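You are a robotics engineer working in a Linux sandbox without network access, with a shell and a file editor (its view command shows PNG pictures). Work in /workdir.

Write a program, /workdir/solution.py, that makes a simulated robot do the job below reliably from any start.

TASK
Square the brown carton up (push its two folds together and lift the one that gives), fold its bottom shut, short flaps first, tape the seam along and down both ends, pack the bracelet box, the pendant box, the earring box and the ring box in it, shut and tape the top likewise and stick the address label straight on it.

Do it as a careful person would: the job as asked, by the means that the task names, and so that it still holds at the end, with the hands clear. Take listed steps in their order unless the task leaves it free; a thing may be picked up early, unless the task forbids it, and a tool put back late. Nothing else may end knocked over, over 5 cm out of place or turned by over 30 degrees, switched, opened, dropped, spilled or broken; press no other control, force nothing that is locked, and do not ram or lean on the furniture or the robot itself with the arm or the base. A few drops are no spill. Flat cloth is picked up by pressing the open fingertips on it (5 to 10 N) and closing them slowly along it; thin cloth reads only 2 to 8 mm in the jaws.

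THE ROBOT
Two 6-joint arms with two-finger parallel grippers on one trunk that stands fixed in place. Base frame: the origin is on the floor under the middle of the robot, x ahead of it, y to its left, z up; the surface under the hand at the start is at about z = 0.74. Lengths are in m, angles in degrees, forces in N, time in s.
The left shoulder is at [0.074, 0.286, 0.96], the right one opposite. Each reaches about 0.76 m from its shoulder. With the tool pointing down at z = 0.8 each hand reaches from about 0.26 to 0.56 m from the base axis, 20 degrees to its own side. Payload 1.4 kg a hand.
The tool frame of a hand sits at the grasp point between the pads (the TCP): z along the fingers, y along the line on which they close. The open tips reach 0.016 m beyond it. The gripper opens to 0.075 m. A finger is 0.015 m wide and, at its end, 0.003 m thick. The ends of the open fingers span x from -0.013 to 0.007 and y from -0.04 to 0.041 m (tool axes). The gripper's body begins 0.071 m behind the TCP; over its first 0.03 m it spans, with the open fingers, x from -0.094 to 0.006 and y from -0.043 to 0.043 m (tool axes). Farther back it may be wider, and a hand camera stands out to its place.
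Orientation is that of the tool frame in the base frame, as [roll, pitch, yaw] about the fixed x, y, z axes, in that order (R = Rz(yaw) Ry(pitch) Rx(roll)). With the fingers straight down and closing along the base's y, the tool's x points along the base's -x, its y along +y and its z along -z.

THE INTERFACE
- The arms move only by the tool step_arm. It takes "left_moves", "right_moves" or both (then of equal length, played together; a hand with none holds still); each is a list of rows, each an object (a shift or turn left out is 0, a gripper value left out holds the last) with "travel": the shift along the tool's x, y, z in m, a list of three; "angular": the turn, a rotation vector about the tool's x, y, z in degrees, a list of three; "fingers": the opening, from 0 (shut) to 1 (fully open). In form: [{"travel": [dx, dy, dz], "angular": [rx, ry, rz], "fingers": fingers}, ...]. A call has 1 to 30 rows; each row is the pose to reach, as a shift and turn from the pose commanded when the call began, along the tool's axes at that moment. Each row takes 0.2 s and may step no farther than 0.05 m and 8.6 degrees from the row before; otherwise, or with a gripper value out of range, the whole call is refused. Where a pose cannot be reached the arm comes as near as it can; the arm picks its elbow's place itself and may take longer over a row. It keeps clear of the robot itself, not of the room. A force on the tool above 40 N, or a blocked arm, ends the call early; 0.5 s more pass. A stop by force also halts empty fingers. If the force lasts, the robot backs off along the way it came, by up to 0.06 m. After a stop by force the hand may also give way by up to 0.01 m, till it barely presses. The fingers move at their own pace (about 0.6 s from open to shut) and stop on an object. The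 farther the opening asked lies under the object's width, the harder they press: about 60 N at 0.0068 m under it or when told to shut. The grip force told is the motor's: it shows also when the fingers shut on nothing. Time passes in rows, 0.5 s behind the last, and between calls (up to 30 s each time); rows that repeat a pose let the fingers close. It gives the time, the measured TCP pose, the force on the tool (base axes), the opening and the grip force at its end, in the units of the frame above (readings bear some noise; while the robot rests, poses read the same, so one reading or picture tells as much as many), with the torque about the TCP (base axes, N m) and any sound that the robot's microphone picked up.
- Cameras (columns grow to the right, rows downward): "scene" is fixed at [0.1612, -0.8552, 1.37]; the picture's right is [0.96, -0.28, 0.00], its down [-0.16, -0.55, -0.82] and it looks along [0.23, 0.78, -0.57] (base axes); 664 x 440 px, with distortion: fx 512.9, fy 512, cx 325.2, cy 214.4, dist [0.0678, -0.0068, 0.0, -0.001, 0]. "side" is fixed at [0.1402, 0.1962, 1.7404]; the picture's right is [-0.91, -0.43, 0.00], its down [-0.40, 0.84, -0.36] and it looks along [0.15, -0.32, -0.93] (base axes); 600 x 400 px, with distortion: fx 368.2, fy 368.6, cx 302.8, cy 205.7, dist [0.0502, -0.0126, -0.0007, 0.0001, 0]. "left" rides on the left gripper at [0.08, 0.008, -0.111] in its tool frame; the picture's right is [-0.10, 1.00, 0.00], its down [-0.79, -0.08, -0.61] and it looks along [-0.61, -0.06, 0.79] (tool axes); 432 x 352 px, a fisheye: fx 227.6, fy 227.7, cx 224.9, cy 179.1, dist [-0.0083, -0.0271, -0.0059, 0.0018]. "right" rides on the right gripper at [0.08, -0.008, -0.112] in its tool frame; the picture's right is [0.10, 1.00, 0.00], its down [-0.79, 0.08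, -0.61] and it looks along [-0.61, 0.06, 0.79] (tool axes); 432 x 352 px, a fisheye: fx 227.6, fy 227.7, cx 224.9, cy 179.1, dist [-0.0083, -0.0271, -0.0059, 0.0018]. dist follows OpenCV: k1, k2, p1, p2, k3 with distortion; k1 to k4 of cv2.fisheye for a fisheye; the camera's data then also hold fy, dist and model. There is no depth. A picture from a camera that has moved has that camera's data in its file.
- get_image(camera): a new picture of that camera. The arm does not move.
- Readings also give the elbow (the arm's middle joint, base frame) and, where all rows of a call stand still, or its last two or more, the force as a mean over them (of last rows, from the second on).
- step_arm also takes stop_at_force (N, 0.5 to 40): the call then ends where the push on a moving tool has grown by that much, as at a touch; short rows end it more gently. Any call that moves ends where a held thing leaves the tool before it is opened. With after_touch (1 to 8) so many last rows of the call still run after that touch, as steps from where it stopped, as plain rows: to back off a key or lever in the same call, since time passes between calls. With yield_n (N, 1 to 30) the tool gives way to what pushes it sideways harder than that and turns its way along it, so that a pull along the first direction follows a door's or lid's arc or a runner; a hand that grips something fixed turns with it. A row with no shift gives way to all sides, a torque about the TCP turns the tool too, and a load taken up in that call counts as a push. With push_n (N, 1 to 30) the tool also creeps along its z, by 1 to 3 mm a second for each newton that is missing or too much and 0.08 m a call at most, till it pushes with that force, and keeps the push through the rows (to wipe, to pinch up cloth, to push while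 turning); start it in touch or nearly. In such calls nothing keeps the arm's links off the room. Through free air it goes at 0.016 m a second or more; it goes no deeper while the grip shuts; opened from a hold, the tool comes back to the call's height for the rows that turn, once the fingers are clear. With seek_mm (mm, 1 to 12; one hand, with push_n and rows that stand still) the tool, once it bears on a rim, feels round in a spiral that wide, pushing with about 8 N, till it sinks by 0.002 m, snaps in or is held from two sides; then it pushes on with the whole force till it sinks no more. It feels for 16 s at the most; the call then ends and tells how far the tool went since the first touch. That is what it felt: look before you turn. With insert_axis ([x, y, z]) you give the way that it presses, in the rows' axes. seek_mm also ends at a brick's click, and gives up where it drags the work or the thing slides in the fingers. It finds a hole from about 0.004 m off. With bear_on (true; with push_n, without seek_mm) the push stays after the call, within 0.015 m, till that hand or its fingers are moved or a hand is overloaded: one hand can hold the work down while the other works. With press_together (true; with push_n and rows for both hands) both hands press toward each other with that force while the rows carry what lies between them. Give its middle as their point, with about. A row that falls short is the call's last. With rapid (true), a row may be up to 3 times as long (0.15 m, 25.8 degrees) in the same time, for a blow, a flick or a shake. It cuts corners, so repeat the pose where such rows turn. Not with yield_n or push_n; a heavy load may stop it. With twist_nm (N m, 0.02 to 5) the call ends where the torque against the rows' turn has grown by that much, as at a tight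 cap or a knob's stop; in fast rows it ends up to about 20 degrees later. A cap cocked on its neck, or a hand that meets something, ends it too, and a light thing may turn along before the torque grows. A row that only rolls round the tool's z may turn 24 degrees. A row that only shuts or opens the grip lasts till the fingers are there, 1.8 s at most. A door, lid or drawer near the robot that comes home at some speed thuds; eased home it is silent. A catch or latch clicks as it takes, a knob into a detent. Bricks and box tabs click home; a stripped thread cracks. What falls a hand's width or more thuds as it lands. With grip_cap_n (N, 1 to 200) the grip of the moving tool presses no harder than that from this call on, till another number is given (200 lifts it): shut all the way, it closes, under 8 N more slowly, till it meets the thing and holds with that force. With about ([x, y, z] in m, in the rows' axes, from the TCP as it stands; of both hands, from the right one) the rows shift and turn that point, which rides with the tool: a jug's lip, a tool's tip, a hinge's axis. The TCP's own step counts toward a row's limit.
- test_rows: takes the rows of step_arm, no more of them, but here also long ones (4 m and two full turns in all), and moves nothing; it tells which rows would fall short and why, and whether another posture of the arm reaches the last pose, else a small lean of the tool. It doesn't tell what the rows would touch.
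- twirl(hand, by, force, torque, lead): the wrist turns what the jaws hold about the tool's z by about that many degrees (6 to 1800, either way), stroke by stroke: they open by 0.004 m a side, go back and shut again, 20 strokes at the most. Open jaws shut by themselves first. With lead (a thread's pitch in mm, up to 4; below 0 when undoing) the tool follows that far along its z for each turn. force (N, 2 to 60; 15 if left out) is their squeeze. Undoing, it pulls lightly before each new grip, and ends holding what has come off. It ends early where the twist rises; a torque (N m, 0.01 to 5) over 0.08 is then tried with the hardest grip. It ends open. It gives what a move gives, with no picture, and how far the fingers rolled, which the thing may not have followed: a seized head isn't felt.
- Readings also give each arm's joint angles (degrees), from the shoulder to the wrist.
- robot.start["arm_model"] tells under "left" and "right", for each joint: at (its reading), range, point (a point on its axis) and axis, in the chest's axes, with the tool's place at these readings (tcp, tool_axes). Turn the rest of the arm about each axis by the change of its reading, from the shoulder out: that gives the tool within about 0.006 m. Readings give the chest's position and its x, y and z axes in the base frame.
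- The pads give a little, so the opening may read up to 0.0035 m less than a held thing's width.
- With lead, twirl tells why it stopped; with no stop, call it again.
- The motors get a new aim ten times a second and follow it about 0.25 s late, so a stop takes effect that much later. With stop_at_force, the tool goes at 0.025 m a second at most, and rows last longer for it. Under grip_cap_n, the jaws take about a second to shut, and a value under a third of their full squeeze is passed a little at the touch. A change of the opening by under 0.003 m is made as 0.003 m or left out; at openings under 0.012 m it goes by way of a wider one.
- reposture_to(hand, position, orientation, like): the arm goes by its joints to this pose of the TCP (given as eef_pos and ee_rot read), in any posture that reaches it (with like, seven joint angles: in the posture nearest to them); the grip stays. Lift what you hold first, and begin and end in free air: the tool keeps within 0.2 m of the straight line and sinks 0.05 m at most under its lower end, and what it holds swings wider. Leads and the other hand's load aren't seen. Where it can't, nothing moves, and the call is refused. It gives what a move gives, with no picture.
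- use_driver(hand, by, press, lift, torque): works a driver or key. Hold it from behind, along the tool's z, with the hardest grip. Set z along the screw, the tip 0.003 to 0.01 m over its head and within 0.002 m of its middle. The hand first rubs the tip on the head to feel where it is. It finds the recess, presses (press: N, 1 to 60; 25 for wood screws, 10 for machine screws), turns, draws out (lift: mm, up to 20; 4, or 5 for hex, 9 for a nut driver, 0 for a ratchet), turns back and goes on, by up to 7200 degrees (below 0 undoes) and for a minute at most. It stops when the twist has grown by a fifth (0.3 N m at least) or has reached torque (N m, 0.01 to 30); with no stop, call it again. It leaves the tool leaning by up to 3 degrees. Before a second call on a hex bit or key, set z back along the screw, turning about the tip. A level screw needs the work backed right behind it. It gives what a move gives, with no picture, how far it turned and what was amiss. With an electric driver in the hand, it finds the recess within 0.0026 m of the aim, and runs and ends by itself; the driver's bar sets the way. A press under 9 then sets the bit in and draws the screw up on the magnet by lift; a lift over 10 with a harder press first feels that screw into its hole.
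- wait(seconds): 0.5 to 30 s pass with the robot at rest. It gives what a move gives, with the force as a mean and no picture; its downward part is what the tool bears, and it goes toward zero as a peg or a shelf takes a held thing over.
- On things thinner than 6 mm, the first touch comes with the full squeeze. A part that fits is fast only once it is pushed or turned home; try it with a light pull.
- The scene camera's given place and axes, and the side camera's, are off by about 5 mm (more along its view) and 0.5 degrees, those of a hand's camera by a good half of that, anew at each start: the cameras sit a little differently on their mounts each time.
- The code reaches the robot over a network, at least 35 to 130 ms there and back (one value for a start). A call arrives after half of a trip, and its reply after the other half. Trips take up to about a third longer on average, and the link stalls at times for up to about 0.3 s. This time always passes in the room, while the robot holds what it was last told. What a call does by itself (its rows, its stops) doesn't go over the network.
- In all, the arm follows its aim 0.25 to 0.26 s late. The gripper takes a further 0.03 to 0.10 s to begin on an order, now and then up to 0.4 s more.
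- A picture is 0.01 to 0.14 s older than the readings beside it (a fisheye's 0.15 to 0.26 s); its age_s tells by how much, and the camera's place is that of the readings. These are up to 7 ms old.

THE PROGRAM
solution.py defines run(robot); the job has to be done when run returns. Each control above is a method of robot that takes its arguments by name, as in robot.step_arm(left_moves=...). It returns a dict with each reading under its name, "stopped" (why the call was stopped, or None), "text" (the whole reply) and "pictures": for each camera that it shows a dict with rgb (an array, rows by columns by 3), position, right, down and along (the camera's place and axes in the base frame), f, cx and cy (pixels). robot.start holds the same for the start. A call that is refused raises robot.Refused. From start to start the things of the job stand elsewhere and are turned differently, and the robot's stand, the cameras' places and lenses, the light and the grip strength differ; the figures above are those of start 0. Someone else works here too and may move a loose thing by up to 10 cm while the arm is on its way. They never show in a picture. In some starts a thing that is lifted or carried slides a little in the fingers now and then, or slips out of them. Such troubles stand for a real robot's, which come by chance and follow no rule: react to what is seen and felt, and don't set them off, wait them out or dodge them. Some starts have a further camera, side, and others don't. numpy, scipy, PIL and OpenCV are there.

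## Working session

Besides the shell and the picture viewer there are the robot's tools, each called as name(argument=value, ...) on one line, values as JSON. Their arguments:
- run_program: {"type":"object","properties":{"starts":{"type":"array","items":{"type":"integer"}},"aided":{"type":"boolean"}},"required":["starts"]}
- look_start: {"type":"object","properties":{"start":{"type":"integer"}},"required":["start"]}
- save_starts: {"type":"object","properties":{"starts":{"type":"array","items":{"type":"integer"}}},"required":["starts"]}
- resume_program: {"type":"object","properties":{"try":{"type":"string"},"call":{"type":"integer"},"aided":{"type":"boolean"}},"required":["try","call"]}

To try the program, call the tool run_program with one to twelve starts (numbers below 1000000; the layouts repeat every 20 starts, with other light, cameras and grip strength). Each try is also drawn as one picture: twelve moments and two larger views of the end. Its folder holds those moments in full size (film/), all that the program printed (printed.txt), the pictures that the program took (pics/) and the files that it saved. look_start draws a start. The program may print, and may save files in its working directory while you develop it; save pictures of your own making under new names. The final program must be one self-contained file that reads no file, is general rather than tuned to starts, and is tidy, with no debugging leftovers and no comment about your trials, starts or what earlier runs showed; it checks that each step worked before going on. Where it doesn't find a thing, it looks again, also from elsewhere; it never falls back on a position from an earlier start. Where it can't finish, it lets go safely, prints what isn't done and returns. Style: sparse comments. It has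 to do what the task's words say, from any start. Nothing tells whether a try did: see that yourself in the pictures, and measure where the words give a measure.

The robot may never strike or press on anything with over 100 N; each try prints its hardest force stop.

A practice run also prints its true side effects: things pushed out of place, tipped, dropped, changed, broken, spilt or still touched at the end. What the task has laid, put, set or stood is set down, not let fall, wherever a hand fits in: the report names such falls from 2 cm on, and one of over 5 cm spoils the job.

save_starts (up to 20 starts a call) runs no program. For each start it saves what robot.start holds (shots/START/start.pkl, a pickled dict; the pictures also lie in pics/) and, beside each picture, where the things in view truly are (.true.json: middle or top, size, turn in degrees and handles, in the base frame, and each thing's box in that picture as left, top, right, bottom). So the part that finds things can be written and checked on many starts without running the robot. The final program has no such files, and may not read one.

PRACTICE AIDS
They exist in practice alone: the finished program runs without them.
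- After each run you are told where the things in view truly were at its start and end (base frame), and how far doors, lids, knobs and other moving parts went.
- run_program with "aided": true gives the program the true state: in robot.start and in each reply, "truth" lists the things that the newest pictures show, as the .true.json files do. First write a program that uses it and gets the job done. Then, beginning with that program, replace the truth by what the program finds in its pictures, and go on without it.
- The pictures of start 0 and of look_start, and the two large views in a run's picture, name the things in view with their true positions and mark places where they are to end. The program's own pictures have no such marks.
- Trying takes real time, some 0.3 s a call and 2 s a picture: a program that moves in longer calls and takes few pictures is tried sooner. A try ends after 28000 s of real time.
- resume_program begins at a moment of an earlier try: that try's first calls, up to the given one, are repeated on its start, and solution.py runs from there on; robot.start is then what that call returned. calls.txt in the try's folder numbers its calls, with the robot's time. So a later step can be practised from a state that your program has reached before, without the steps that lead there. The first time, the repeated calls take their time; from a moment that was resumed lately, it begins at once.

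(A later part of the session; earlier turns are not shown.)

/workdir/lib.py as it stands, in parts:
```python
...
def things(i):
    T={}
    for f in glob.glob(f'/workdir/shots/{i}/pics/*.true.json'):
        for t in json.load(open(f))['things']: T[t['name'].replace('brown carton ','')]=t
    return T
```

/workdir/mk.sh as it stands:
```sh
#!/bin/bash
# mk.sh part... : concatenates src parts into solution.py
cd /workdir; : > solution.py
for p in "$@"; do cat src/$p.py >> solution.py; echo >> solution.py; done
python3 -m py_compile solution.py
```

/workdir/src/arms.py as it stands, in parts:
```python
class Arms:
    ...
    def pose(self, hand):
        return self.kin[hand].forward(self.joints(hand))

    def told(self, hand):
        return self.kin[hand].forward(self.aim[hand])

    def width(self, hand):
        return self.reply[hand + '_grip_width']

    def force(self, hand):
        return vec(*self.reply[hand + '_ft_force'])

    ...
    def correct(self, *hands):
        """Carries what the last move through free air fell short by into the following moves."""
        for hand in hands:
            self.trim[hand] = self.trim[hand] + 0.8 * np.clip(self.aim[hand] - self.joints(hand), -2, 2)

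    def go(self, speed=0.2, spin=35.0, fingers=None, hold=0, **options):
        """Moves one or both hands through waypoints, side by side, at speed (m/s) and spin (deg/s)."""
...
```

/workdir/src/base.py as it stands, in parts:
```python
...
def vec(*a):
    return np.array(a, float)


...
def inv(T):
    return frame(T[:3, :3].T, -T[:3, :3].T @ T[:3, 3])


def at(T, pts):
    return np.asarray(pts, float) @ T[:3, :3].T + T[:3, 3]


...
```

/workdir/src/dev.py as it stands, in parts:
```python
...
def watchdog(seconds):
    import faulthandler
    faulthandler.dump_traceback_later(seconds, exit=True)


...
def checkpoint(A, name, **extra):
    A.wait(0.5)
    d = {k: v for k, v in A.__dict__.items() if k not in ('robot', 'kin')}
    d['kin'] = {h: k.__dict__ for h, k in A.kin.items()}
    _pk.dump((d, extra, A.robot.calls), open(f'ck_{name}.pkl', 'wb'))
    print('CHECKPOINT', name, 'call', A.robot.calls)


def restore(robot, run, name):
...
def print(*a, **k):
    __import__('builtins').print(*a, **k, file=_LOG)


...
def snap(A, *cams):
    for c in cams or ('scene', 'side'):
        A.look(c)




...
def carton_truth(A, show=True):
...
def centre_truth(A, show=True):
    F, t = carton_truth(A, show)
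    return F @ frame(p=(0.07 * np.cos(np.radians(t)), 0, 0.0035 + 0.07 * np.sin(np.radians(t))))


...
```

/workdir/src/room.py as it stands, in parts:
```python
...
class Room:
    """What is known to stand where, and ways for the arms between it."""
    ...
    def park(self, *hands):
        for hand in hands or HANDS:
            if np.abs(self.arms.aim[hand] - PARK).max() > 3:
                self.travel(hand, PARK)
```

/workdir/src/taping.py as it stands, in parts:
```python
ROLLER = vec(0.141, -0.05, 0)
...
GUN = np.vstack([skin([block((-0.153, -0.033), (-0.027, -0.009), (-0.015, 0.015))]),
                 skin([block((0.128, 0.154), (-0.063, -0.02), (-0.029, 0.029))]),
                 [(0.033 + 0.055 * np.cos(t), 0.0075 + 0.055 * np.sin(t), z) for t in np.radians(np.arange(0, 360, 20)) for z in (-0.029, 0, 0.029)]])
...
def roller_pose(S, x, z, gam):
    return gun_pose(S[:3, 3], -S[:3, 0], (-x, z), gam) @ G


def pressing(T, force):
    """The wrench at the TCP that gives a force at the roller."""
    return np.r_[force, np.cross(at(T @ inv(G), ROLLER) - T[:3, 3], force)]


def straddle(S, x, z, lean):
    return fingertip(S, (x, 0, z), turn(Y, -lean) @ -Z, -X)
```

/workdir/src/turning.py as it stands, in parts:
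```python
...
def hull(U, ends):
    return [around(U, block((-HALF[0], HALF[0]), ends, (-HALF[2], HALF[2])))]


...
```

```bash
cd /workdir; cat src/room.py src/carton.py src/turning.py src/folding.py
```

```text
def skin(pieces, step=0.02):
    """Points along the edges of convex pieces."""
    pts = []
    for piece in pieces:
        for i, p in enumerate(piece):
            for j in (i ^ 1, i ^ 2, i ^ 4):
                if i < j:
                    pts += list(np.linspace(p, piece[j], 2 + int(np.linalg.norm(piece[j] - p) / step)))
    pts = np.array(pts)
    return pts[np.unique(np.round(pts / (0.5 * step)), axis=0, return_index=True)[1]]


def solid(T, *size):
    return inv(T), vec(*size) / 2


def around(T, pts):
    """The block in the axes of T that holds some points given in them."""
    return solid(T @ frame(p=(pts.min(0) + pts.max(0)) / 2), *np.ptp(pts, axis=0))


def gap_to(pts, solids):
    """Signed distance from points (any leading shape) to the nearest of some blocks."""
    gap = np.full(pts.shape[:-1], 1.0)
    for T, half in solids:
        d = np.abs(at(T, pts)) - half
        gap = np.minimum(gap, np.sqrt((np.maximum(d, 0) ** 2).sum(-1)) + np.minimum(d.max(-1), 0))
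    return gap


def carried(T, pts):
    return pts @ np.swapaxes(T[..., :3, :3], -1, -2) + T[..., None, :3, 3]


PLATFORM = solid(frame(p=(-0.04, 0, 0.43)), 0.43, 1.0, 0.89)
TABLETOP = solid(frame(p=(0.6, 0, TABLE - 0.05)), 1.0, 2.0, 0.1)
SKINS = {w: skin(hand_shape(w)) for w in (0.0, 0.03, 0.055, 0.075)}
PARK = vec(-20, 0, 100, 72, 90, 0)


def hand_skin(opening, behind=-1.0):
    pts = SKINS[min(SKINS, key=lambda w: abs(w - opening))]
    return pts[pts[:, 2] < -behind]


def arm_balls(links):
    """Centres of balls, 0.04 in radius, along the forearm and round the wrist."""
    forearm = [links[..., 2, :] + s * (links[..., 3, :] - links[..., 2, :]) for s in (0, 0.25, 0.5, 0.75)]
    return np.concatenate([np.stack(forearm, -2), links[..., 3:, :]], -2)


def other(hand):
    return HANDS[1 - HANDS.index(hand)]


class Room:
    """What is known to stand where, and ways for the arms between it."""

    def __init__(self, arms):
        self.arms, self.things = arms, {}
        self.held = {hand: np.zeros((0, 3)) for hand in HANDS}

    def solids(self, *skip):
        return [s for name, group in self.things.items() if name not in skip for s in group]

    def arm(self, hand, q=None, opening=None):
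        """Blocks round an arm and what it holds."""
        T, links = self.arms.kin[hand].posed(self.arms.aim[hand] if q is None else q)
        pieces = hand_shape(self.arms.width(hand) if opening is None else opening)
        blocks = [around(T, p) for p in pieces + [self.held[hand]] if len(p)]
        for i, j in ((0, 1), (2, 3), (3, 4), (4, 5)):
            link = links[j] - links[i]
            blocks.append(solid(tool((links[i] + links[j]) / 2, link, Y + 0.3 * X), 0.07, 0.07, np.linalg.norm(link) + 0.07))
        return blocks

    def gaps(self, hand, q, opening, solids, work=(), behind=0.02):
        """Room (m) at joint angles: to limits, robot, solids, and, but for the fingertips, to table and work."""
        kin = self.arms.kin[hand]
        T, links = kin.posed(q)
        motors = q - self.arms.offset[hand]
        slack = np.minimum(motors - kin.limits[:, 0], kin.limits[:, 1] - motors).min(-1)
        whole, rest = np.vstack([hand_skin(opening), self.held[hand]]), hand_skin(opening, behind)
        return np.min([slack / 250, gap_to(carried(T, whole), solids).min(-1),
                       gap_to(carried(kin.posed(motors)[0], hand_skin(opening)), [PLATFORM]).min(-1) + 0.005,
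                       gap_to(carried(T, rest), [TABLETOP, *work]).min(-1),
                       gap_to(arm_balls(links), [TABLETOP, *solids, *work]).min(-1) - 0.04,
                       gap_to(arm_balls(links), [PLATFORM]).min(-1) - 0.025], axis=0)

    def ease(self, hand, T, opening, solids, work=(), behind=0.02):
        """As gaps, for poses; those out of reach are not looked into."""
        q, slack = self.arms.solve(hand, T)
        gap = slack / 250
        gap[slack > 0] = np.minimum(gap[slack > 0], self.gaps(hand, q[slack > 0], opening, solids, work, behind))
        return gap

    def route(self, hand, goal, opening, margin=0.035):
        """Joint angles to pass on a short way to goal that keeps off everything."""
        arms, start = self.arms, self.arms.aim[hand]
        solids = self.solids() + self.arm(other(hand)) + [TABLETOP]
        ends = arms.kin[hand].posed(np.array([start, goal]))[0]
        moves = [(up * Z - back * T[:3, 2], T) for T in ends for up, back in ((0.05, 0), (0.12, 0), (0.2, 0), (0, 0.05), (0.06, 0.08))]
        near, slack = arms.solve(hand, np.array([shifted(T, d) for d, T in moves]))
        rng = np.random.default_rng(0)
        mix = rng.uniform(0, 1, (120, 1)) * (goal - start) + start + rng.normal(0, 1, (120, 6)) * (12, 14, 14, 20, 12, 12) - (0, 15, 0, 10, 0, 0)
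        nodes = np.vstack([near[slack > 1], PARK, mix])
        nodes = np.vstack([start, goal, nodes[self.gaps(hand, nodes, opening, solids) > 0.01][:45]])
        weight = vec(1.3, 1.3, 1, 0.7, 0.7, 0.4)
        cost = np.linalg.norm((nodes[:, None] - nodes) * weight, axis=-1) + 8
        tight = np.minimum(self.gaps(hand, nodes[:2], opening, solids), margin) - 0.003
        known = {}
        for _ in range(250):
            before = dijkstra(cost, indices=1, return_predecessors=True)[1]
            way = [0]
            for _ in nodes:
                if way[-1] != 1:
                    way.append(before[way[-1]])
            fresh = [(i, j) for i, j in zip(way, way[1:]) if (min(i, j), max(i, j)) not in known]
            if not fresh:
                break
            for i, j in fresh:
                q = np.linspace(nodes[i], nodes[j], 3 + int(cost[i, j] / 4))
                away = np.linalg.norm((q[:, None] - nodes[:2]) * weight, axis=-1)
                short = np.minimum(margin, (tight + away / 1500).min(1)) - self.gaps(hand, q, opening, solids)
                known[min(i, j), max(i, j)] = short.max()
                cost[i, j] = cost[j, i] = cost[i, j] + 20000 * max(short.max(), 0)
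        worst = max(known.get((min(i, j), max(i, j)), 1.0) for i, j in zip(way, way[1:]))
        print('   route', hand, len(way), len(known), round(worst, 3), np.round(tight, 3))
        if worst > margin - 0.005:
            raise Failed(f'the {hand} arm finds no free way')
        return list(nodes[way[1:]])

    def travel(self, hand, goal, fingers=None, rate=45.0):
        """Takes an arm through free air to a pose or to joint angles."""
        arms = self.arms
        q = goal if goal.ndim == 1 else arms.solve(hand, goal)[0]
        opening = max(arms.width(hand), fingers or 0)
        stop = arms.swing(rate, fingers, **{hand: self.route(hand, q, opening)})
        if stop:
            raise Failed(f'the {hand} arm was stopped on its way: {stop}')

    def park(self, *hands):
        for hand in hands or HANDS:
            if np.abs(self.arms.aim[hand] - PARK).max() > 3:
                self.travel(hand, PARK)
LONG, WIDE, FLAP, BOARD = 0.2, 0.14, 0.0715, 0.0035
WALLS = ('front', 'right', 'back', 'left')


def plates(skew=90.0, bottom=(0, 0, 0, 0), top=(0, 0, 0, 0)):
    """Pose and size of each wall and flap, seen from the front wall: x along it, y towards the top, z inwards."""
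    out, corner = {}, vec(-LONG / 2, 0, BOARD)
    for i, name in enumerate(WALLS):
        length, half = ((LONG, 0.048), (WIDE, 0.044))[i % 2]
        R = turn(Y, -(skew * (i % 2) + 180 * (i // 2)))
        wall = frame(R, corner + R @ vec(length / 2, 0, -BOARD / 2))
        corner = corner + R[:, 0] * length
        out[name + ' wall'] = wall, vec(length, 2 * half, BOARD)
        for end, side, folds in (('bottom', -1, bottom), ('top', 1, top)):
            hinge = frame(turn(X, side * folds[i]), (0, side * half, 0))
            out[f'{name} {end} flap'] = wall @ hinge @ frame(p=(0, side * FLAP / 2, 0)), vec(length - 0.005, FLAP, BOARD)
    return out
HALF = vec(0.1035, 0.1195, 0.0735)
SHUT = 0.04975


def resting(R, xy, ends, lift=0.0):
    """Pose of the carton's middle when it is turned by R and its lowest edge is lift above the table."""
    corners = block((-HALF[0], HALF[0]), ends, (-HALF[2], HALF[2])) @ R.T
    return frame(R, (*xy[:2], TABLE + lift - corners[:, 2].min()))


def rolled(U, degrees, edge):
    """U tipped away from the robot about an edge that runs along its x."""
    hinge = frame(p=(0, *edge))
    return U @ hinge @ frame(turn(X, -degrees)) @ inv(hinge)


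def hull(U, ends):
    return [around(U, block((-HALF[0], HALF[0]), ends, (-HALF[2], HALF[2])))]


def stand_up(room, U, depth, place):
    """Takes the carton, which lies open towards -y of U, by its upper flap and stands it at place (x, y, yaw)."""
    arms = room.arms
    ends, edge = (-HALF[1], depth), (depth, -HALF[2])
    first = rolled(U, 15, edge)
    last = resting(turn(Z, place[2]) @ turn(X, -90), place, ends)
    way = [first] + [resting(T[:3, :3], T[:2, 3], ends, 0.016) for T in (blend(first, last, s) for s in np.linspace(0.12, 1, 8))]
    parts = {n: solid(frame(p=(0, 0, -HALF[2])) @ T, *size) for n, (T, size) in plates().items()}
    held = [parts.pop('back bottom flap'), parts.pop('back wall')]
    grips = np.array([tool((a, -0.104, 0.0717), turn(Z, yaw) @ Y, side * turn(Z, yaw) @ X)
                      for a in np.arange(-0.06, 0.061, 0.015) for yaw in range(-60, 61, 10) for side in (1, -1)])
    free = np.minimum(gap_to(carried(grips, hand_skin(0.03)), parts.values()).min(-1),
                      gap_to(carried(grips, hand_skin(0.03, 0.049)), held).min(-1))
    grips, free = grips[free > 0.006], free[free > 0.006]
    poses = np.array([first] * 2 + way + [last, last]) @ grips[:, None]
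    poses[:, :2, :3, 3] = (U @ grips)[:, None, :3, 3]
    poses[:, 0, :3, 3] += 0.06 * (U[:3, :3] @ -grips[:, :3, 2].T).T + 0.008 * Z
    poses[:, -1, :3, 3] += 0.05 * Z - 0.02 * poses[:, -1, :3, 2]
    scores = {hand: np.minimum(room.ease(hand, poses, 0.03, room.solids('carton')).min(1), 2.5 * free) for hand in HANDS}
    hand = max(HANDS, key=lambda h: scores[h].max())
    path = list(poses[scores[hand].argmax()])
    print('stand_up', hand, round(scores[hand].max(), 3), grips[scores[hand].argmax()][:3, 2:].T)
    room.things['carton'] = hull(U, ends)
    room.travel(hand, path[0], 0.03)
    arms.go(**{hand: path[0]}, hold=1)
    arms.correct(hand)
    arms.go(**{hand: path[1]}, speed=0.1); st(arms, 'in'); snap(arms, 'side'); carton_truth(arms)
    arms.go(**{hand: path[2]}, speed=0.06)
    arms.grip(hand, 0); st(arms, 'grip'); carton_truth(arms)
    arms.go(**{hand: path[3:-2]}, speed=0.12, spin=25, hold=1); st(arms, 'up'); carton_truth(arms)
    arms.go(**{hand: path[-2]}, speed=0.03, hold=1); st(arms, 'down'); carton_truth(arms)
    arms.grip(hand, 0.03)
    arms.go(**{hand: path[-1]}, speed=0.1)
    room.things['carton'] = hull(last, ends)
    room.park(hand)
def sprung(angle):
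    return 0.68 * (angle - 16.5)


def hinge(S, k, angle=0.0):
    """Frame of flap k (near, right, far, left) of the mouth S: x along its crease, z along the flap."""
    R = turn(Z, 90 * k)
    return S @ frame(R @ turn(X, -angle), R @ (vec(0, -0.10175, -0.004) if k % 2 else vec(0, -0.07175, 0)))


def flap(S, k, angle=0.0):
    return solid(hinge(S, k, angle) @ frame(p=(0, 0, FLAP / 2)), (LONG, WIDE)[k % 2] - 0.005, BOARD, FLAP)


def wall(S, k):
    return solid(hinge(S, k) @ frame(p=(0, 0, -0.08)), (LONG, WIDE)[k % 2], BOARD, 0.16)


def fingertip(S, p, z, x):
    T = S @ tool(p, z, x)
    return shifted(T, -0.016 * T[:3, 2])


def bend_plan(room, S, k, folds, most):
    """The best hand and poses to take flap k by its edge and turn it inwards; with the room that they leave."""
    reach = (LONG, WIDE)[k % 2] / 2 - 0.016
    grips = np.array([tool((s, 0, FLAP - 0.014), turn(Y, lean) @ -Z, side * turn(Y, lean) @ X)
                      for s in np.linspace(-reach, reach, 9) for lean in range(-90, 91, 10) for side in (1, -1)
                      if (abs(lean) <= 50 if k % 2 else abs(lean) >= 80 and s * np.sign(lean) == reach)])
    angles = np.linspace(0, most, 5)
    poses = np.array([hinge(S, k, a) for a in np.r_[0, angles, sprung(most), sprung(most)]]) @ grips[:, None]
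    poses[:, 0, :3, 3] += 0.05 * Z
    poses[:, -1, :3, 3] += 0.045 * hinge(S, k, sprung(most))[:3, 2]
    card = [flap(S, j, folds[j]) for j in range(4) if j != k] + [wall(S, j) for j in range(4)]
    free = np.minimum(gap_to(carried(poses, hand_skin(0.0)), card).min((-1, -2)),
                      gap_to(carried(hinge(S, k) @ grips, hand_skin(0.03, 0.049)), [flap(S, k)]).min(-1))
    poses, free = poses[free > -0.004], free[free > -0.004] + 0.004
    if not len(free):
        return -1.0, None, None
    scores = {hand: np.minimum(room.ease(hand, poses, 0.03, room.solids('carton')).min(1), 1.5 * free) for hand in HANDS}
    hand = max(HANDS, key=lambda h: scores[h].max())
    return scores[hand].max(), hand, list(poses[scores[hand].argmax()])


def bend(room, S, k, folds, most=52):
    arms = room.arms
    gap, hand, path = bend_plan(room, S, k, folds, most); print('bend', k, hand, gap)
    room.travel(hand, path[0], 0.03)
    arms.go(**{hand: path[0]}, hold=1)
    arms.correct(hand)
    arms.go(**{hand: path[1]}, speed=0.1); st(arms, 'in', [hand])
    arms.grip(hand, 0); st(arms, 'grip', [hand]); carton_truth(arms)
    for T in path[2:6]:
        arms.go(**{hand: T}, speed=0.05, spin=20, hold=1, push={hand: -6 * Z}); st(arms, 'bend', [hand]); carton_truth(arms)
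        if apart(arms.pose(hand), T)[0] > 0.03:
            break
    arms.go(**{hand: path[6]}, speed=0.05, spin=20, push={hand: 0 * Z}); carton_truth(arms)
    arms.grip(hand, 0.03)
    arms.go(**{hand: path[7]}, speed=0.1); snap(arms, 'side'); carton_truth(arms)


def push_plan(room, S, hand, k, folds, most, opening=0.04):
    """Poses in which two fingertips, coming down outside flap k, push it over; with the room that they leave."""
    angles = np.r_[folds[k] - 15, np.linspace(folds[k], most, 8)]
    radii = np.interp(angles, (25, 90), (0.056, 0.045 if k % 2 else 0.036))
    card = [flap(S, j, folds[j]) for j in ((k + 1) % 4, (k + 3) % 4)]
    paths = []
    for first in (5, 15, 25, 35):
        for last in (38, 44):
            for back in (-16, -8, 0, 8, 16):
                path = []
                for angle, r in zip(angles, radii):
                    lean, aside = np.interp(angle, (20, 80, 110, 150), (first, last, last, 24)), np.interp(angle, (20, 80), (back, 0))
                    R = hinge(S, k)[:3, :3] @ turn(Y, aside) @ turn(X, lean)
                    T = tool((0, 0, 0), R @ -Z, R @ -Y)
                    tips = at(T, [(-0.006, 0, 0.016), (0.007, 0, 0.016)])
                    H = hinge(S, k, angle)
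                    path.append(shifted(T, at(H, (0, -BOARD / 2, r)) - tips[(tips @ H[:3, 1]).argmax()]))
                paths.append((first / 20000 - abs(back) / 3000, [shifted(path[0], 0.05 * Z)] + path))
    poses = np.array([p for _, p in paths])
    gaps = room.ease(hand, poses, opening, room.solids('carton') + card).min(1)
    best = np.argmax(np.minimum(gaps, 0.012) + [liking for liking, _ in paths])
    return gaps[best], list(poses[best])


def fold_pair(room, S, flaps, folds, most, dwell):
    arms = room.arms
    plans = {hand: push_plan(room, S, hand, k, folds, most) for hand, k in zip(HANDS, flaps)}
    print({h: round(p[0], 3) for h, p in plans.items()})
    paths = {h: p[1] for h, p in plans.items()}
    print('between', min(room.gaps('left', arms.solve('left', l)[0][None], 0.04, room.arm('right', arms.solve('right', r)[0], 0.04))[0] for l, r in zip(paths['left'], paths['right'])))
    for hand in HANDS:
        room.travel(hand, paths[hand][0], 0.04)
    arms.go(**{h: p[:2] for h, p in paths.items()}, speed=0.1, hold=1); st(arms, 'beside'); snap(arms, 'side'); carton_truth(arms)
    arms.correct(*HANDS)
    for k in range(3, 10):
        arms.go(**{h: p[k] for h, p in paths.items()}, speed=0.04, hold=1); st(arms, str(k)); carton_truth(arms)
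    snap(arms)
    arms.wait(dwell); carton_truth(arms); arms.go(**{h: p[8] for h, p in paths.items()}, speed=0.05)
    arms.go(**{h: [p[7], p[6], p[5], shifted(p[5], 0.05 * Z)] for h, p in paths.items()}, speed=0.08); snap(arms, 'side'); carton_truth(arms)
```

```bash
cd /workdir; cat src/vision.py src/survey.py; cat runs/047_start17/log.txt; sed -n '/^def run/,$p' runs/046_start17/solution.py
```

```text
def bilinear(image, px):
    m = px.astype(np.float32)
    return cv2.remap(image, m[..., 0], m[..., 1], cv2.INTER_LINEAR, borderMode=cv2.BORDER_CONSTANT, borderValue=np.nan)


def nudge(T, d):
    """T shifted by d[:3] (m) and turned by d[3:] (degrees) about its own origin."""
    return frame(Rot.from_rotvec(d[3:], degrees=True).as_matrix() @ T[:3, :3], T[:3, 3] + d[:3])


def block(x, y, z):
    return np.array([(a, b, c) for a in x for b in y for c in z], float)


def hand_shape(opening):
    """Convex pieces of a hand in its tool frame."""
    pieces = [block((-0.094, 0.007), (-0.045, 0.045), (-0.1, -0.071)),
              block((-0.075, -0.014), (-0.03, 0.03), (-0.21, -0.1)),
              block((0.068, 0.103), (-0.02, 0.02), (-0.142, -0.105)),
              block((-0.015, 0.07), (-0.012, 0.012), (-0.145, -0.125))]
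    for side in (-1, 1):
        y = lambda thick: side * (opening / 2 + vec(0, thick))
        pieces.append(np.vstack([block((-0.006, 0.007), y(0.003), (0.016,)), block((-0.056, 0.007), y(0.028), (-0.05,))]))
        pieces.append(block((-0.094, 0.007), side * (opening / 2 + vec(-0.015, 0.028)), (-0.072, -0.05)))
    return pieces


def silhouette(view, pieces, grow=0):
    mask = np.zeros(view.rgb.shape[:2], np.uint8)
    for piece in pieces:
        s = np.linspace(0, 1, 5)[:, None, None, None]
        pts = (s * piece[:, None] + (1 - s) * piece[None]).reshape(-1, 3)
        local = at(inv(view.T), pts)
        pts = pts[local[:, 2] > 0.25 * np.linalg.norm(local, axis=1)]
        if len(pts) > 2:
            cv2.fillConvexPoly(mask, cv2.convexHull(np.round(view.project(pts)).astype(np.int32)), 1)
    return cv2.dilate(mask, np.ones((2 * grow + 1,) * 2, np.uint8)) > 0


def robot_mask(arms, view):
    """Pixels that the robot hides, or that lie outside a fisheye's circle."""
    pieces = []
    for hand, (q, opening) in view.hands.items():
        kin = arms.kin[hand]
        if hand == view.name:
            shape = hand_shape(opening)
            pieces += [at(view.T @ inv(arms.mount[hand]), p) for p in shape[:2] + shape[4:]]
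            continue
        pieces += [at(kin.forward(q), p) for p in hand_shape(opening)]
        joints = kin.joint_places(q)
        cube = block(*[(-0.042, 0.042)] * 3)
        pieces += [np.vstack([a + cube, b + cube]) for a, b in zip(joints, joints[1:])]
    mask = silhouette(view, pieces, 4)
    if view.fisheye:
        v, u = np.indices(mask.shape)
        mask |= np.hypot((u - view.c[0]) / view.f[0], (v - view.c[1]) / view.f[1]) > 0.97
    return mask


def brownness(arms, view):
    rgb = cv2.GaussianBlur(view.rgb.astype(np.float32), (0, 0), 0.6)
    image = rgb[..., 0] - rgb[..., 2]
    image[robot_mask(arms, view)] = np.nan
    return image


def samples(segments, step=0.006):
    pts, dirs = [], []
    for p, q in np.asarray(segments, float):
        n = max(1, int(np.linalg.norm(q - p) / step))
        pts.append(p + np.outer((np.arange(n) + 0.5) / n, q - p))
        dirs.append(np.tile(unit(q - p), (n, 1)))
    return np.vstack(pts), np.vstack(dirs)


def find_edges(image, px, normals, reach):
    """Where the image falls most steeply along each normal, and by how much."""
    s = np.arange(-reach - 1, reach + 1.01, 0.5)
    profile = bilinear(image, px[:, None] + normals[:, None] * s[None, :, None])
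    fall = np.nan_to_num(profile[:, :-4] - profile[:, 4:])
    k, i = np.clip(fall.argmax(1), 1, fall.shape[1] - 2), np.arange(len(px))
    a, b, c = fall[i, k - 1], fall[i, k], fall[i, k + 1]
    shift = s[k + 2] + 0.25 * np.clip((a - c) / np.minimum(a - 2 * b + c, -1e-6), -2, 2)
    return px + normals * shift[:, None], b * (a != 0) * (c != 0)


def locate_camera(view, image, pts, dirs, reaches=(30, 20, 12, 7, 4, 3)):
    """Corrects a camera's pose from a known anticlockwise outline; returns it, its information and the share found."""
    d, scale = np.zeros(6), vec(0.02, 0.02, 0.02, 5, 5, 5)
    for reach in reaches:
        px = view.project(pts, nudge(view.T, d))
        t = view.project(pts + 0.001 * dirs, nudge(view.T, d)) - px
        normals = np.column_stack([-t[:, 1], t[:, 0]]) / np.linalg.norm(t, axis=1, keepdims=True)
        found, strength = find_edges(image, px, normals, reach)
        ok = strength > max(3, 0.3 * np.percentile(strength, 80))
        miss = lambda d: np.r_[((view.project(pts[ok], nudge(view.T, d)) - found[ok]) * normals[ok]).sum(1), 0.5 * d / scale]
        fit = least_squares(miss, d, loss='soft_l1' if reach > 7 else 'cauchy', f_scale=max(reach / 8, 0.5),
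                            x_scale=scale, max_nfev=15)
        d = fit.x
    return nudge(view.T, d), fit.jac.T @ fit.jac, np.sum(np.abs(fit.fun[:-6]) < 1) / len(pts)


def flat_outline():
    corners = [(-0.0975, -0.119), (0.2385, -0.119), (0.2385, -0.05), (0.2415, -0.046), (0.2415, 0.046), (0.2385, 0.05),
               (0.2385, 0.119), (-0.0975, 0.119), (-0.0975, 0.05), (-0.1005, 0.044), (-0.1005, -0.044), (-0.0975, -0.05)]
    segments = [((*p, 0), (*q, 0)) for p, q in zip(corners, corners[1:] + corners[:1]) if np.hypot(*np.subtract(p, q)) > 0.02]
    pts, dirs = samples(segments)
    pts[:, 2] = np.interp(pts[:, 0], (-0.1, 0.04), (0.0065, 0.0115))
    return pts, dirs


def on_table(x, y, yaw):
    return frame(turn(Z, yaw), (x, y, TABLE))


def yaw_of(T):
    return np.degrees(np.arctan2(T[1, 0], T[0, 0]))


def twist(A, B):
    return np.r_[A[:3, 3] - B[:3, 3], rotvec(A[:3, :3] @ B[:3, :3].T)]


def calibrate(arms, sightings, flat):
    """Joint offsets, camera places and the flat carton's pose that best explain the cameras' poses relative to it."""
    names = list(HANDS) + list(arms.fixed)
    spread = np.r_[0.05, 0.05, 10, [0.7, 0.7, 0.7, 3, 3, 3] * 2, [0.002] * 3 + [0.3] * 3, [0.002] * 3 + [0.3] * 3,
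                   ([0.005] * 3 + [0.5] * 3) * len(arms.fixed)]
    weights = []
    for name, q, _, information in sightings:
        noise = np.linalg.inv(information) * 2 + np.diag(vec(0.001, 0.001, 0.001, 0.1, 0.1, 0.1) ** 2)
        if name in HANDS:
            T, J = arms.kin[name].jacobian(q)
            J[:3] += np.cross(J[3:].T, T[:3, :3] @ arms.mount[name][:3, 3]).T
            J[:3] *= np.pi / 180
            noise += J @ np.diag(vec(0.1, 0.15, 0.15, 0.3, 0.3, 0.5) ** 2) @ J.T
        weights.append(np.linalg.cholesky(np.linalg.inv(noise)).T)

    def unpack(x):
        x = x * spread
        cameras = {n: nudge(arms.given[n], x[15 + 6 * i:21 + 6 * i]) for i, n in enumerate(names)}
        return on_table(*(x[:3] + (*flat[:2, 3], yaw_of(flat)))), dict(left=x[3:9], right=x[9:15]), cameras

    def miss(x):
        carton, offset, cameras = unpack(x)
        errors = []
        for (name, q, seen, _), W in zip(sightings, weights):
            T = arms.kin[name].forward(q + offset[name]) @ cameras[name] if name in HANDS else cameras[name]
            errors.append(W @ twist(T, carton @ seen))
        return np.r_[np.concatenate(errors), x]

    rough = least_squares(miss, np.zeros(len(spread)), loss='soft_l1', f_scale=2.0, max_nfev=6)
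    fit = least_squares(miss, rough.x, loss='cauchy', f_scale=3.0, max_nfev=20)
    flat, offset, cameras = unpack(fit.x)
    for hand in HANDS:
        arms.aim[hand] = arms.aim[hand] + offset[hand] - arms.offset[hand]
        arms.offset[hand], arms.mount[hand] = offset[hand], cameras[hand]
    arms.fixed = {c: cameras[c] for c in arms.fixed}
    return flat, np.sqrt((fit.fun[:6 * len(sightings)].reshape(-1, 6) ** 2).mean(1))


HAND_POINTS = np.vstack(hand_shape(0.075))


def survey_postures(arms, hand, flat, count=7):
    """Varied postures, high above the table, from which the hand's camera sees the flat carton."""
    kin, side = arms.kin[hand], 1 if hand == 'left' else -1
    view = View(arms.robot.start['pictures'][hand])
    view.name, view.hands, view.T = hand, {hand: (None, 0.075)}, arms.mount[hand]
    hidden = robot_mask(arms, view)
    rim = at(flat, flat_outline()[0][::6])
    bearing = rim.mean(0) - kin.points[0]
    bearing = -side * np.degrees(np.arctan2(bearing[1], bearing[0]))
    rng, good = np.random.default_rng(0), []
    for _ in range(2500):
        q = rng.uniform((bearing - 35, -5, 50, 15, 50, -85), (bearing + 15, 55, 120, 82, 130, 85))
        T = kin.forward(q)
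        pts = at(T, HAND_POINTS)
        if not 0.875 < pts[:, 2].min() < 0.97 or pts[:, 0].min() < 0.17 or pts[:, 0].max() > flat[0, 3] + 0.17:
            continue
        u, v = view.project(rim, T @ arms.mount[hand]).astype(int).T
        inside = (u > 15) & (u < hidden.shape[1] - 15) & (v > 15) & (v < hidden.shape[0] - 15)
        seen = np.sum(~hidden[v[inside], u[inside]]) / len(rim)
        good.append((seen - 0.5 * np.linalg.norm(at(T, arms.mount[hand][:3, 3]) - rim.mean(0)), q))
    pool = np.array([q for _, q in sorted(good, key=lambda g: -g[0])[:max(count, len(good) // 5)]])
    chosen = [pool[0]]
    for _ in range(count - 1):
        gap = np.min([np.linalg.norm((pool - q) / vec(15, 20, 25, 20, 20, 50), axis=1) for q in chosen], axis=0)
        chosen.append(pool[gap.argmax()])
    return sorted(chosen, key=lambda q: q[5])


def survey(arms, flat):
    """Calibrates arms and cameras on the flat carton; returns its pose."""
    arms.swing(left=PARK, right=PARK, fingers=0.075)
    views = [arms.look(camera) for camera in arms.fixed]
    for hand in HANDS:
        for q in survey_postures(arms, hand, flat):
            arms.swing(**{hand: q}, hold=1)
            views.append(arms.look(hand))
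            arms.learn(hand)
        arms.swing(**{hand: PARK})
    images = [brownness(arms, view) for view in views]
    readings = [v.hands[v.name][0] - arms.offset[v.name] if v.name in HANDS else None for v in views]
    pts, dirs = flat_outline()
    for reaches, least in (((30, 20, 12, 7, 4, 3), 0.6), ((12, 7, 4, 3), 0.5)):
        sightings = []
        for view, image, q in zip(views, images, readings):
            name = view.name
            view.T = arms.fixed[name] if q is None else arms.kin[name].forward(q + arms.offset[name]) @ arms.mount[name]
            T, information, share = locate_camera(view, image, at(flat, pts), dirs @ flat[:3, :3].T, reaches)
            print(name, round(share, 2), np.round(twist(T, view.T) * vec(1e3, 1e3, 1e3, 1, 1, 1), 1))
            if share > least and apart(T, view.T)[0] < 0.05:
                sightings.append((name, q, inv(flat) @ T, information))
        flat, misfit = calibrate(arms, sightings, flat)
        print('misfit', np.round(misfit, 1), '\noffset', arms.offset, '\nflat', flat[:3, 3], yaw_of(flat))
    return flat
near roller [133.4  -3.7 -43.5] F [ 9.  5. -3.] None 0.0218
    carton c[ 0.412 -0.143  0.859] rpy[-90.    0.  -61.8] skew 88 bot[90.4, 90.2, 90.3, 90.2] top[nan, nan, nan, -0.0] n9 err0.6
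touch roller [115.4   2.6 -43.2] F [10.  3. -3.] None 0.0218
    carton c[ 0.412 -0.143  0.859] rpy[-90.    0.  -61.8] skew 88 bot[90.4, 90.2, 90.3, 90.2] top[nan, nan, nan, -0.0] n9 err0.6
up roller [114.7   1.8 -20.3] F [  3.  -1. -10.] None 0.0218
    carton c[ 0.412 -0.143  0.859] rpy[-90.    0.  -61.8] skew 88 bot[90.4, 90.2, 90.3, 90.2] top[nan, nan, nan, -0.0] n9 err0.6
up roller [115.2   2.5  -1.5] F [  3.   0. -10.] None 0.0218
    carton c[ 0.412 -0.143  0.859] rpy[-90.    0.  -61.8] skew 88 bot[90.4, 90.2, 90.3, 90.2] top[nan, nan, nan, -0.0] n9 err0.6
   TEXT 200 heard: rip
edge roller [81. -6. 14.] F [ 5.  4. -0.] None 0.0218
    carton c[ 0.412 -0.143  0.859] rpy[-90.    0.  -61.8] skew 88 bot[90.4, 90.2, 90.3, 90.2] top[nan, nan, nan, -0.0] n9 err0.6
top roller [85.3 -3.6 11.6] F [4. 3. 4.] None 0.0218
    carton c[ 0.412 -0.143  0.859] rpy[-89.9   0.  -61.8] skew 88 bot[90.4, 90.2, 90.4, 90.2] top[nan, nan, nan, -0.0] n9 err0.6
top roller [82.1 -0.2 10.6] F [3. 2. 8.] None 0.0218
    carton c[ 0.412 -0.143  0.859] rpy[-89.9   0.  -61.8] skew 88 bot[90.4, 90.2, 90.3, 90.2] top[nan, nan, nan, -0.0] n9 err0.5
CHECKPOINT top call 205
    carton c[ 0.411 -0.143  0.859] rpy[-90.    0.1 -61.4] skew 88 bot[90.3, 90.0, 90.3, 90.0] top[nan, nan, nan, -0.0] n9 err0.6
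   TEXT 207 heard: rip, rip, rip
top roller [10.2  7.6 11.9] F [ 3. -3.  5.] None 0.0218
    carton c[ 0.412 -0.142  0.859] rpy[-90.1  -0.  -61.3] skew 88 bot[90.3, 90.0, 90.1, 90.0] top[nan, nan, nan, -0.0] n9 err0.5
def run(robot):
    watchdog(900)
    A,e=restore(robot,'042_start17','short'); snap(A,'side'); room=Room(A)
    room.things['carton']=hull(centre_truth(A),(-0.12,0.12))
    bend(room,stand_truth(A,0.1675),0,[0,90,0,90],80)
    bend(room,stand_truth(A,0.1675),2,[42,90,0,90],80)
    room.park(); snap(A,'side'); S=stand_truth(A,0.1675)
    checkpoint(A,'long',S=S)
    gun=A.M@frame(turn(Z,21),(0.509,-0.485,0.769)); print(gun[:3,3])
    gun=gun@frame(p=(-0.05,-0.018,0))@frame(turn(Z,10))@frame(p=(0.05,0.018,0))
    T=gun@G; above=shifted(T,-T[:3,2]*0.1)
    room.travel('right',shifted(above,Z*0.04),0.06)
    A.go(right=[above,T],speed=0.1,hold=1); st(A,'at')
    A.grip('right',0); st(A,'grip'); gun_truth(A)
    A.load['right']=(6.5,at(inv(G),(0.03,0,0))); room.held['right']=at(inv(G),GUN)
    A.go(right=shifted(T,Z*0.12),speed=0.08,hold=1); st(A,'lift')
    room.travel('right',roller_pose(S,0.17,-0.03,-70),rate=25); st(A,'up')
    room.travel('left',straddle(S,-0.03,0.095,35),0.075)
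    A.go(left=straddle(S,-0.03,0.08,35),hold=1); A.correct('left'); st(A,'over'); snap(A,'side')
    for z,w,f in ((0.04,0.075,0),(0.025,0.05,5),(0.002,0.03,10),(0.002,0.03,15),(0.002,0.03,20)):
        A.go(left=straddle(S,-0.03,z,35),speed=0.05,hold=1,fingers=w,push=dict(left=-Z*f)); st(A,'press'); carton_truth(A)
    snap(A); S=stand_truth(A,0.1675); gun_truth(A); print(A.pose('right')@inv(G))
    checkpoint(A,'ready',S=S)
```

```bash
cd /workdir; ls runs/047_start17/pics runs/047_start17/film; cat runs/047_start17/printed.txt | tail; cat show.py; cat lib.py
```

```text
runs/047_start17/film:
00_253s.png
01_268s.png
02_284s.png
03_300s.png
04_319s.png
05_335s.png
06_335s.png
07_344s.png
08_351s.png
09_354s.png
10_363s.png
11_363s.png

runs/047_start17/pics:
244_scene.json
244_scene.png
247_scene.json
247_scene.png
249_scene.json
249_scene.png
253_scene.json
253_scene.png
254_side.json
254_side.png
#!/usr/bin/env python3
"""show.py out scale cols file[:x0,y0,x1,y1] ... -> v/out.png"""
import sys, cv2, numpy as np, os
out, scale, cols = sys.argv[1], float(sys.argv[2]), int(sys.argv[3])
ims=[]
for a in sys.argv[4:]:
    f,_,c=a.partition(':')
    im=cv2.imread(f)
    if im is None: print('missing',f); continue
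    if c:
        x0,y0,x1,y1=map(int,c.split(',')); im=im[y0:y1,x0:x1]
    g=np.percentile(im,97)
    im=np.clip((im/ max(g,1)*0.92)**0.75*255,0,255).astype(np.uint8)
    im=cv2.resize(im,None,fx=scale,fy=scale,interpolation=cv2.INTER_CUBIC if scale>1 else cv2.INTER_AREA)
    cv2.putText(im,os.path.basename(f)[:-4],(3,14),0,0.5,(0,255,255),1)
    ims.append(im)
H=max(i.shape[0] for i in ims);W=max(i.shape[1] for i in ims)
ims=[np.pad(i,((0,H-i.shape[0]),(0,W-i.shape[1]),(0,0))) for i in ims]
while len(ims)%cols: ims.append(ims[0]*0)
cv2.imwrite(f'/workdir/v/{out}.png',np.vstack([np.hstack(ims[r:r+cols]) for r in range(0,len(ims),cols)]))
import pickle, json, glob, os, sys
for _p in ('base','arms','vision','room','carton','dev'): exec(open(f'/workdir/src/{_p}.py').read())
def start(i): return pickle.load(open(f'/workdir/shots/{i}/start.pkl','rb'))
def loadview(f):
    d=json.load(open(f[:-4]+'.json')); d['rgb']=cv2.imread(f)[:,:,::-1]; return View(d)
_s=start(0)
KIN={h:Kinematics(_s['arm_model'][h],vec(0,0,0.96)) for h in HANDS}
def ik(h,T): return KIN[h].solve(T)
import builtins; P=builtins.print
def ortho(v,F,xr,yr,res=0.0005):
    xs=np.arange(xr[0],xr[1],res); ys=np.arange(yr[1],yr[0],-res)
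    g=np.stack(np.meshgrid(xs,ys),-1); g=np.concatenate([g,g[...,:1]*0],-1)
    px=v.project(at(F,g)).astype(np.float32)
    im=cv2.remap(v.rgb[:,:,::-1].copy(),px[...,0],px[...,1],cv2.INTER_CUBIC)
    return np.clip((im/max(np.percentile(im,97),1)*0.92)**0.7*255,0,255).astype(np.uint8)
def grid(im,xr,yr,res=0.0005,step=0.02):
    o=im.copy()
    for x in np.arange(np.ceil(xr[0]/step)*step,xr[1],step):
        c=int(round((x-xr[0])/res)); cv2.line(o,(c,0),(c,im.shape[0]),(255,255,0),1); cv2.putText(im,f'{x*100:.0f}',(c+2,12),0,0.4,(0,255,255)); cv2.putText(o,f'{x*100:.0f}',(c+2,12),0,0.4,(0,255,255))
    for y in np.arange(np.ceil(yr[0]/step)*step,yr[1],step):
        r=int(round((yr[1]-y)/res)); cv2.line(o,(0,r),(im.shape[1],r),(255,255,0),1); cv2.putText(im,f'{y*100:.0f}',(2,r-2),0,0.4,(0,255,255)); cv2.putText(o,f'{y*100:.0f}',(2,r-2),0,0.4,(0,255,255))
    return cv2.addWeighted(im,0.75,o,0.25,0)
def tile(ims,cols,name='a'):
    H=max(i.shape[0] for i in ims);W=max(i.shape[1] for i in ims)
    ims=[np.pad(i,((0,H-i.shape[0]),(0,W-i.shape[1]),(0,0))) for i in ims]
    while len(ims)%cols: ims.append(ims[0]*0)
    cv2.imwrite(f'/workdir/v/{name}.png',np.vstack([np.hstack(ims[r:r+cols]) for r in range(0,len(ims),cols)]))
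def things(i):
    T={}
    for f in glob.glob(f'/workdir/shots/{i}/pics/*.true.json'):
        for t in json.load(open(f))['things']: T[t['name'].replace('brown carton ','')]=t
    return T
```

View /workdir/v/board.png

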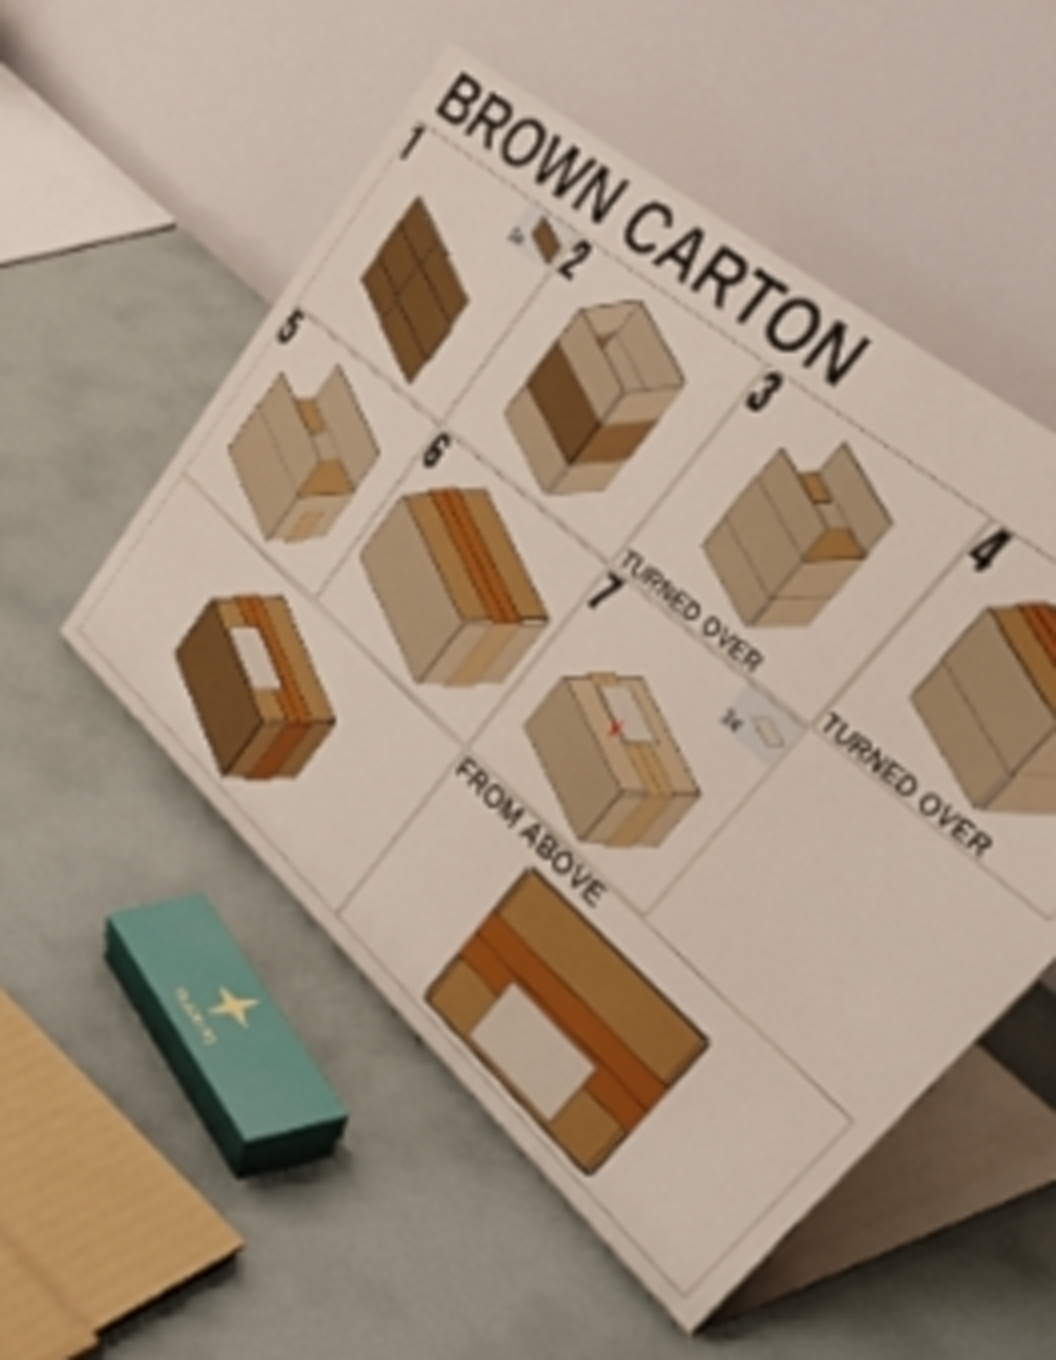

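```bash
cd /workdir; D=runs/047_start17/pics; ./show.py a 2.6 2 $D/244_scene.png:260,100,520,340 $D/247_scene.png:260,100,520,340 $D/249_scene.png:260,100,520,340 $D/253_scene.png:260,100,520,340
```

```text
(no output)
```

View /workdir/v/a.png

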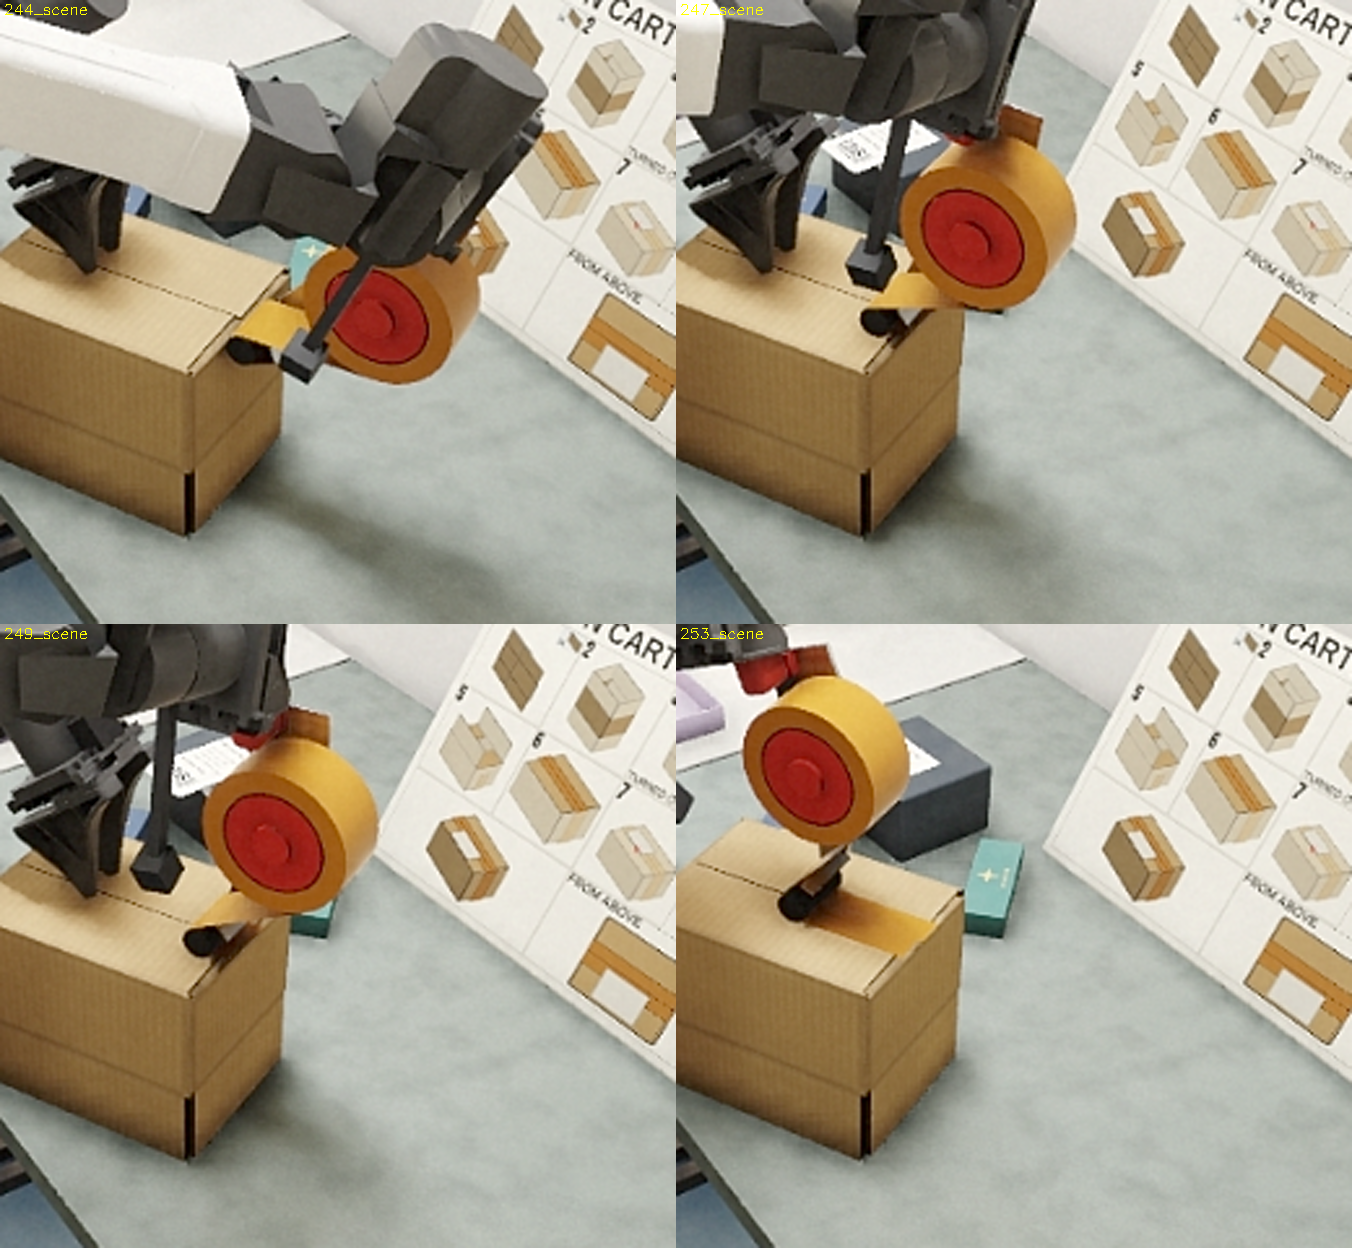

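```bash
cd /workdir; cat > src/x.py <<'EOF'
def run(robot):
    watchdog(900)
    A,e=restore(robot,'046_start17','ready'); S=e['S']; room=Room(A)
    def step(tag,x,z,gam,F=(0,0),speed=0.04,hold=2):
        T=roller_pose(S,x,z,gam)
        A.go(right=T,speed=speed,spin=20,hold=hold,push=dict(right=pressing(T,S[:3,:3]@vec(F[0],0,F[1]))))
        r=at(inv(S)@A.pose('right')@inv(G),ROLLER); print(tag,'roller',np.round(r*1000,1),'F',np.round(S[:3,:3].T@A.force('right')),A.reply['stopped'],A.width('right')); carton_truth(A)
    A.go(left=A.told('left'),push=dict(left=-20*Z))
    step('near',0.135,-0.05,-65); A.correct('right')
    step('touch',0.116,-0.05,-65,(-4,0),hold=3)
    step('touch',0.116,-0.05,-65,(-7,0),hold=3)
    step('up',0.116,-0.035,-65,(-7,0),0.02); snap(A,'scene')
    step('up',0.116,-0.025,-65,(-10,0),0.02); snap(A,'scene')
    step('up',0.116,-0.005,-65,(-10,0),0.02); snap(A,'scene')
    step('up',0.116,0.0,-65,(-4,0),0.02)
    step('edge',0.116,0.012,-75,(-1,-1),0.02)
    step('top',0.095,0.014,-85,(0,-10),0.02); snap(A,'scene')
    step('top',0.07,0.014,-90,(0,-14),0.02)
    A.go(left=[straddle(S,-0.04,0.04,35),straddle(S,-0.16,0.1,45)],push=dict(left=0*Z)); carton_truth(A)
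    room.held['right']=at(inv(G),GUN); room.things['carton']=hull(centre_truth(A),(-0.12,0.05)); room.park('left')
    step('top',0.0,0.014,-110,(0,-14),0.03); snap(A,'scene')
    step('top',-0.09,0.014,-125,(0,-14),0.03); snap(A,'scene')
    checkpoint(A,'end',S=S)
    step('edge',-0.105,0.012,-135,(0,-8),0.02); snap(A,'scene')
    step('edge',-0.115,0.003,-140,(2,-3),0.02)
    step('wall',-0.116,-0.015,-145,(4,0),0.02); snap(A,'scene')
    step('wall',-0.116,-0.045,-145,(4,0),0.02); snap(A,'scene','side')
EOF
./mk.sh base arms vision survey room carton turning folding taping dev x
```

```text
(no output)
```

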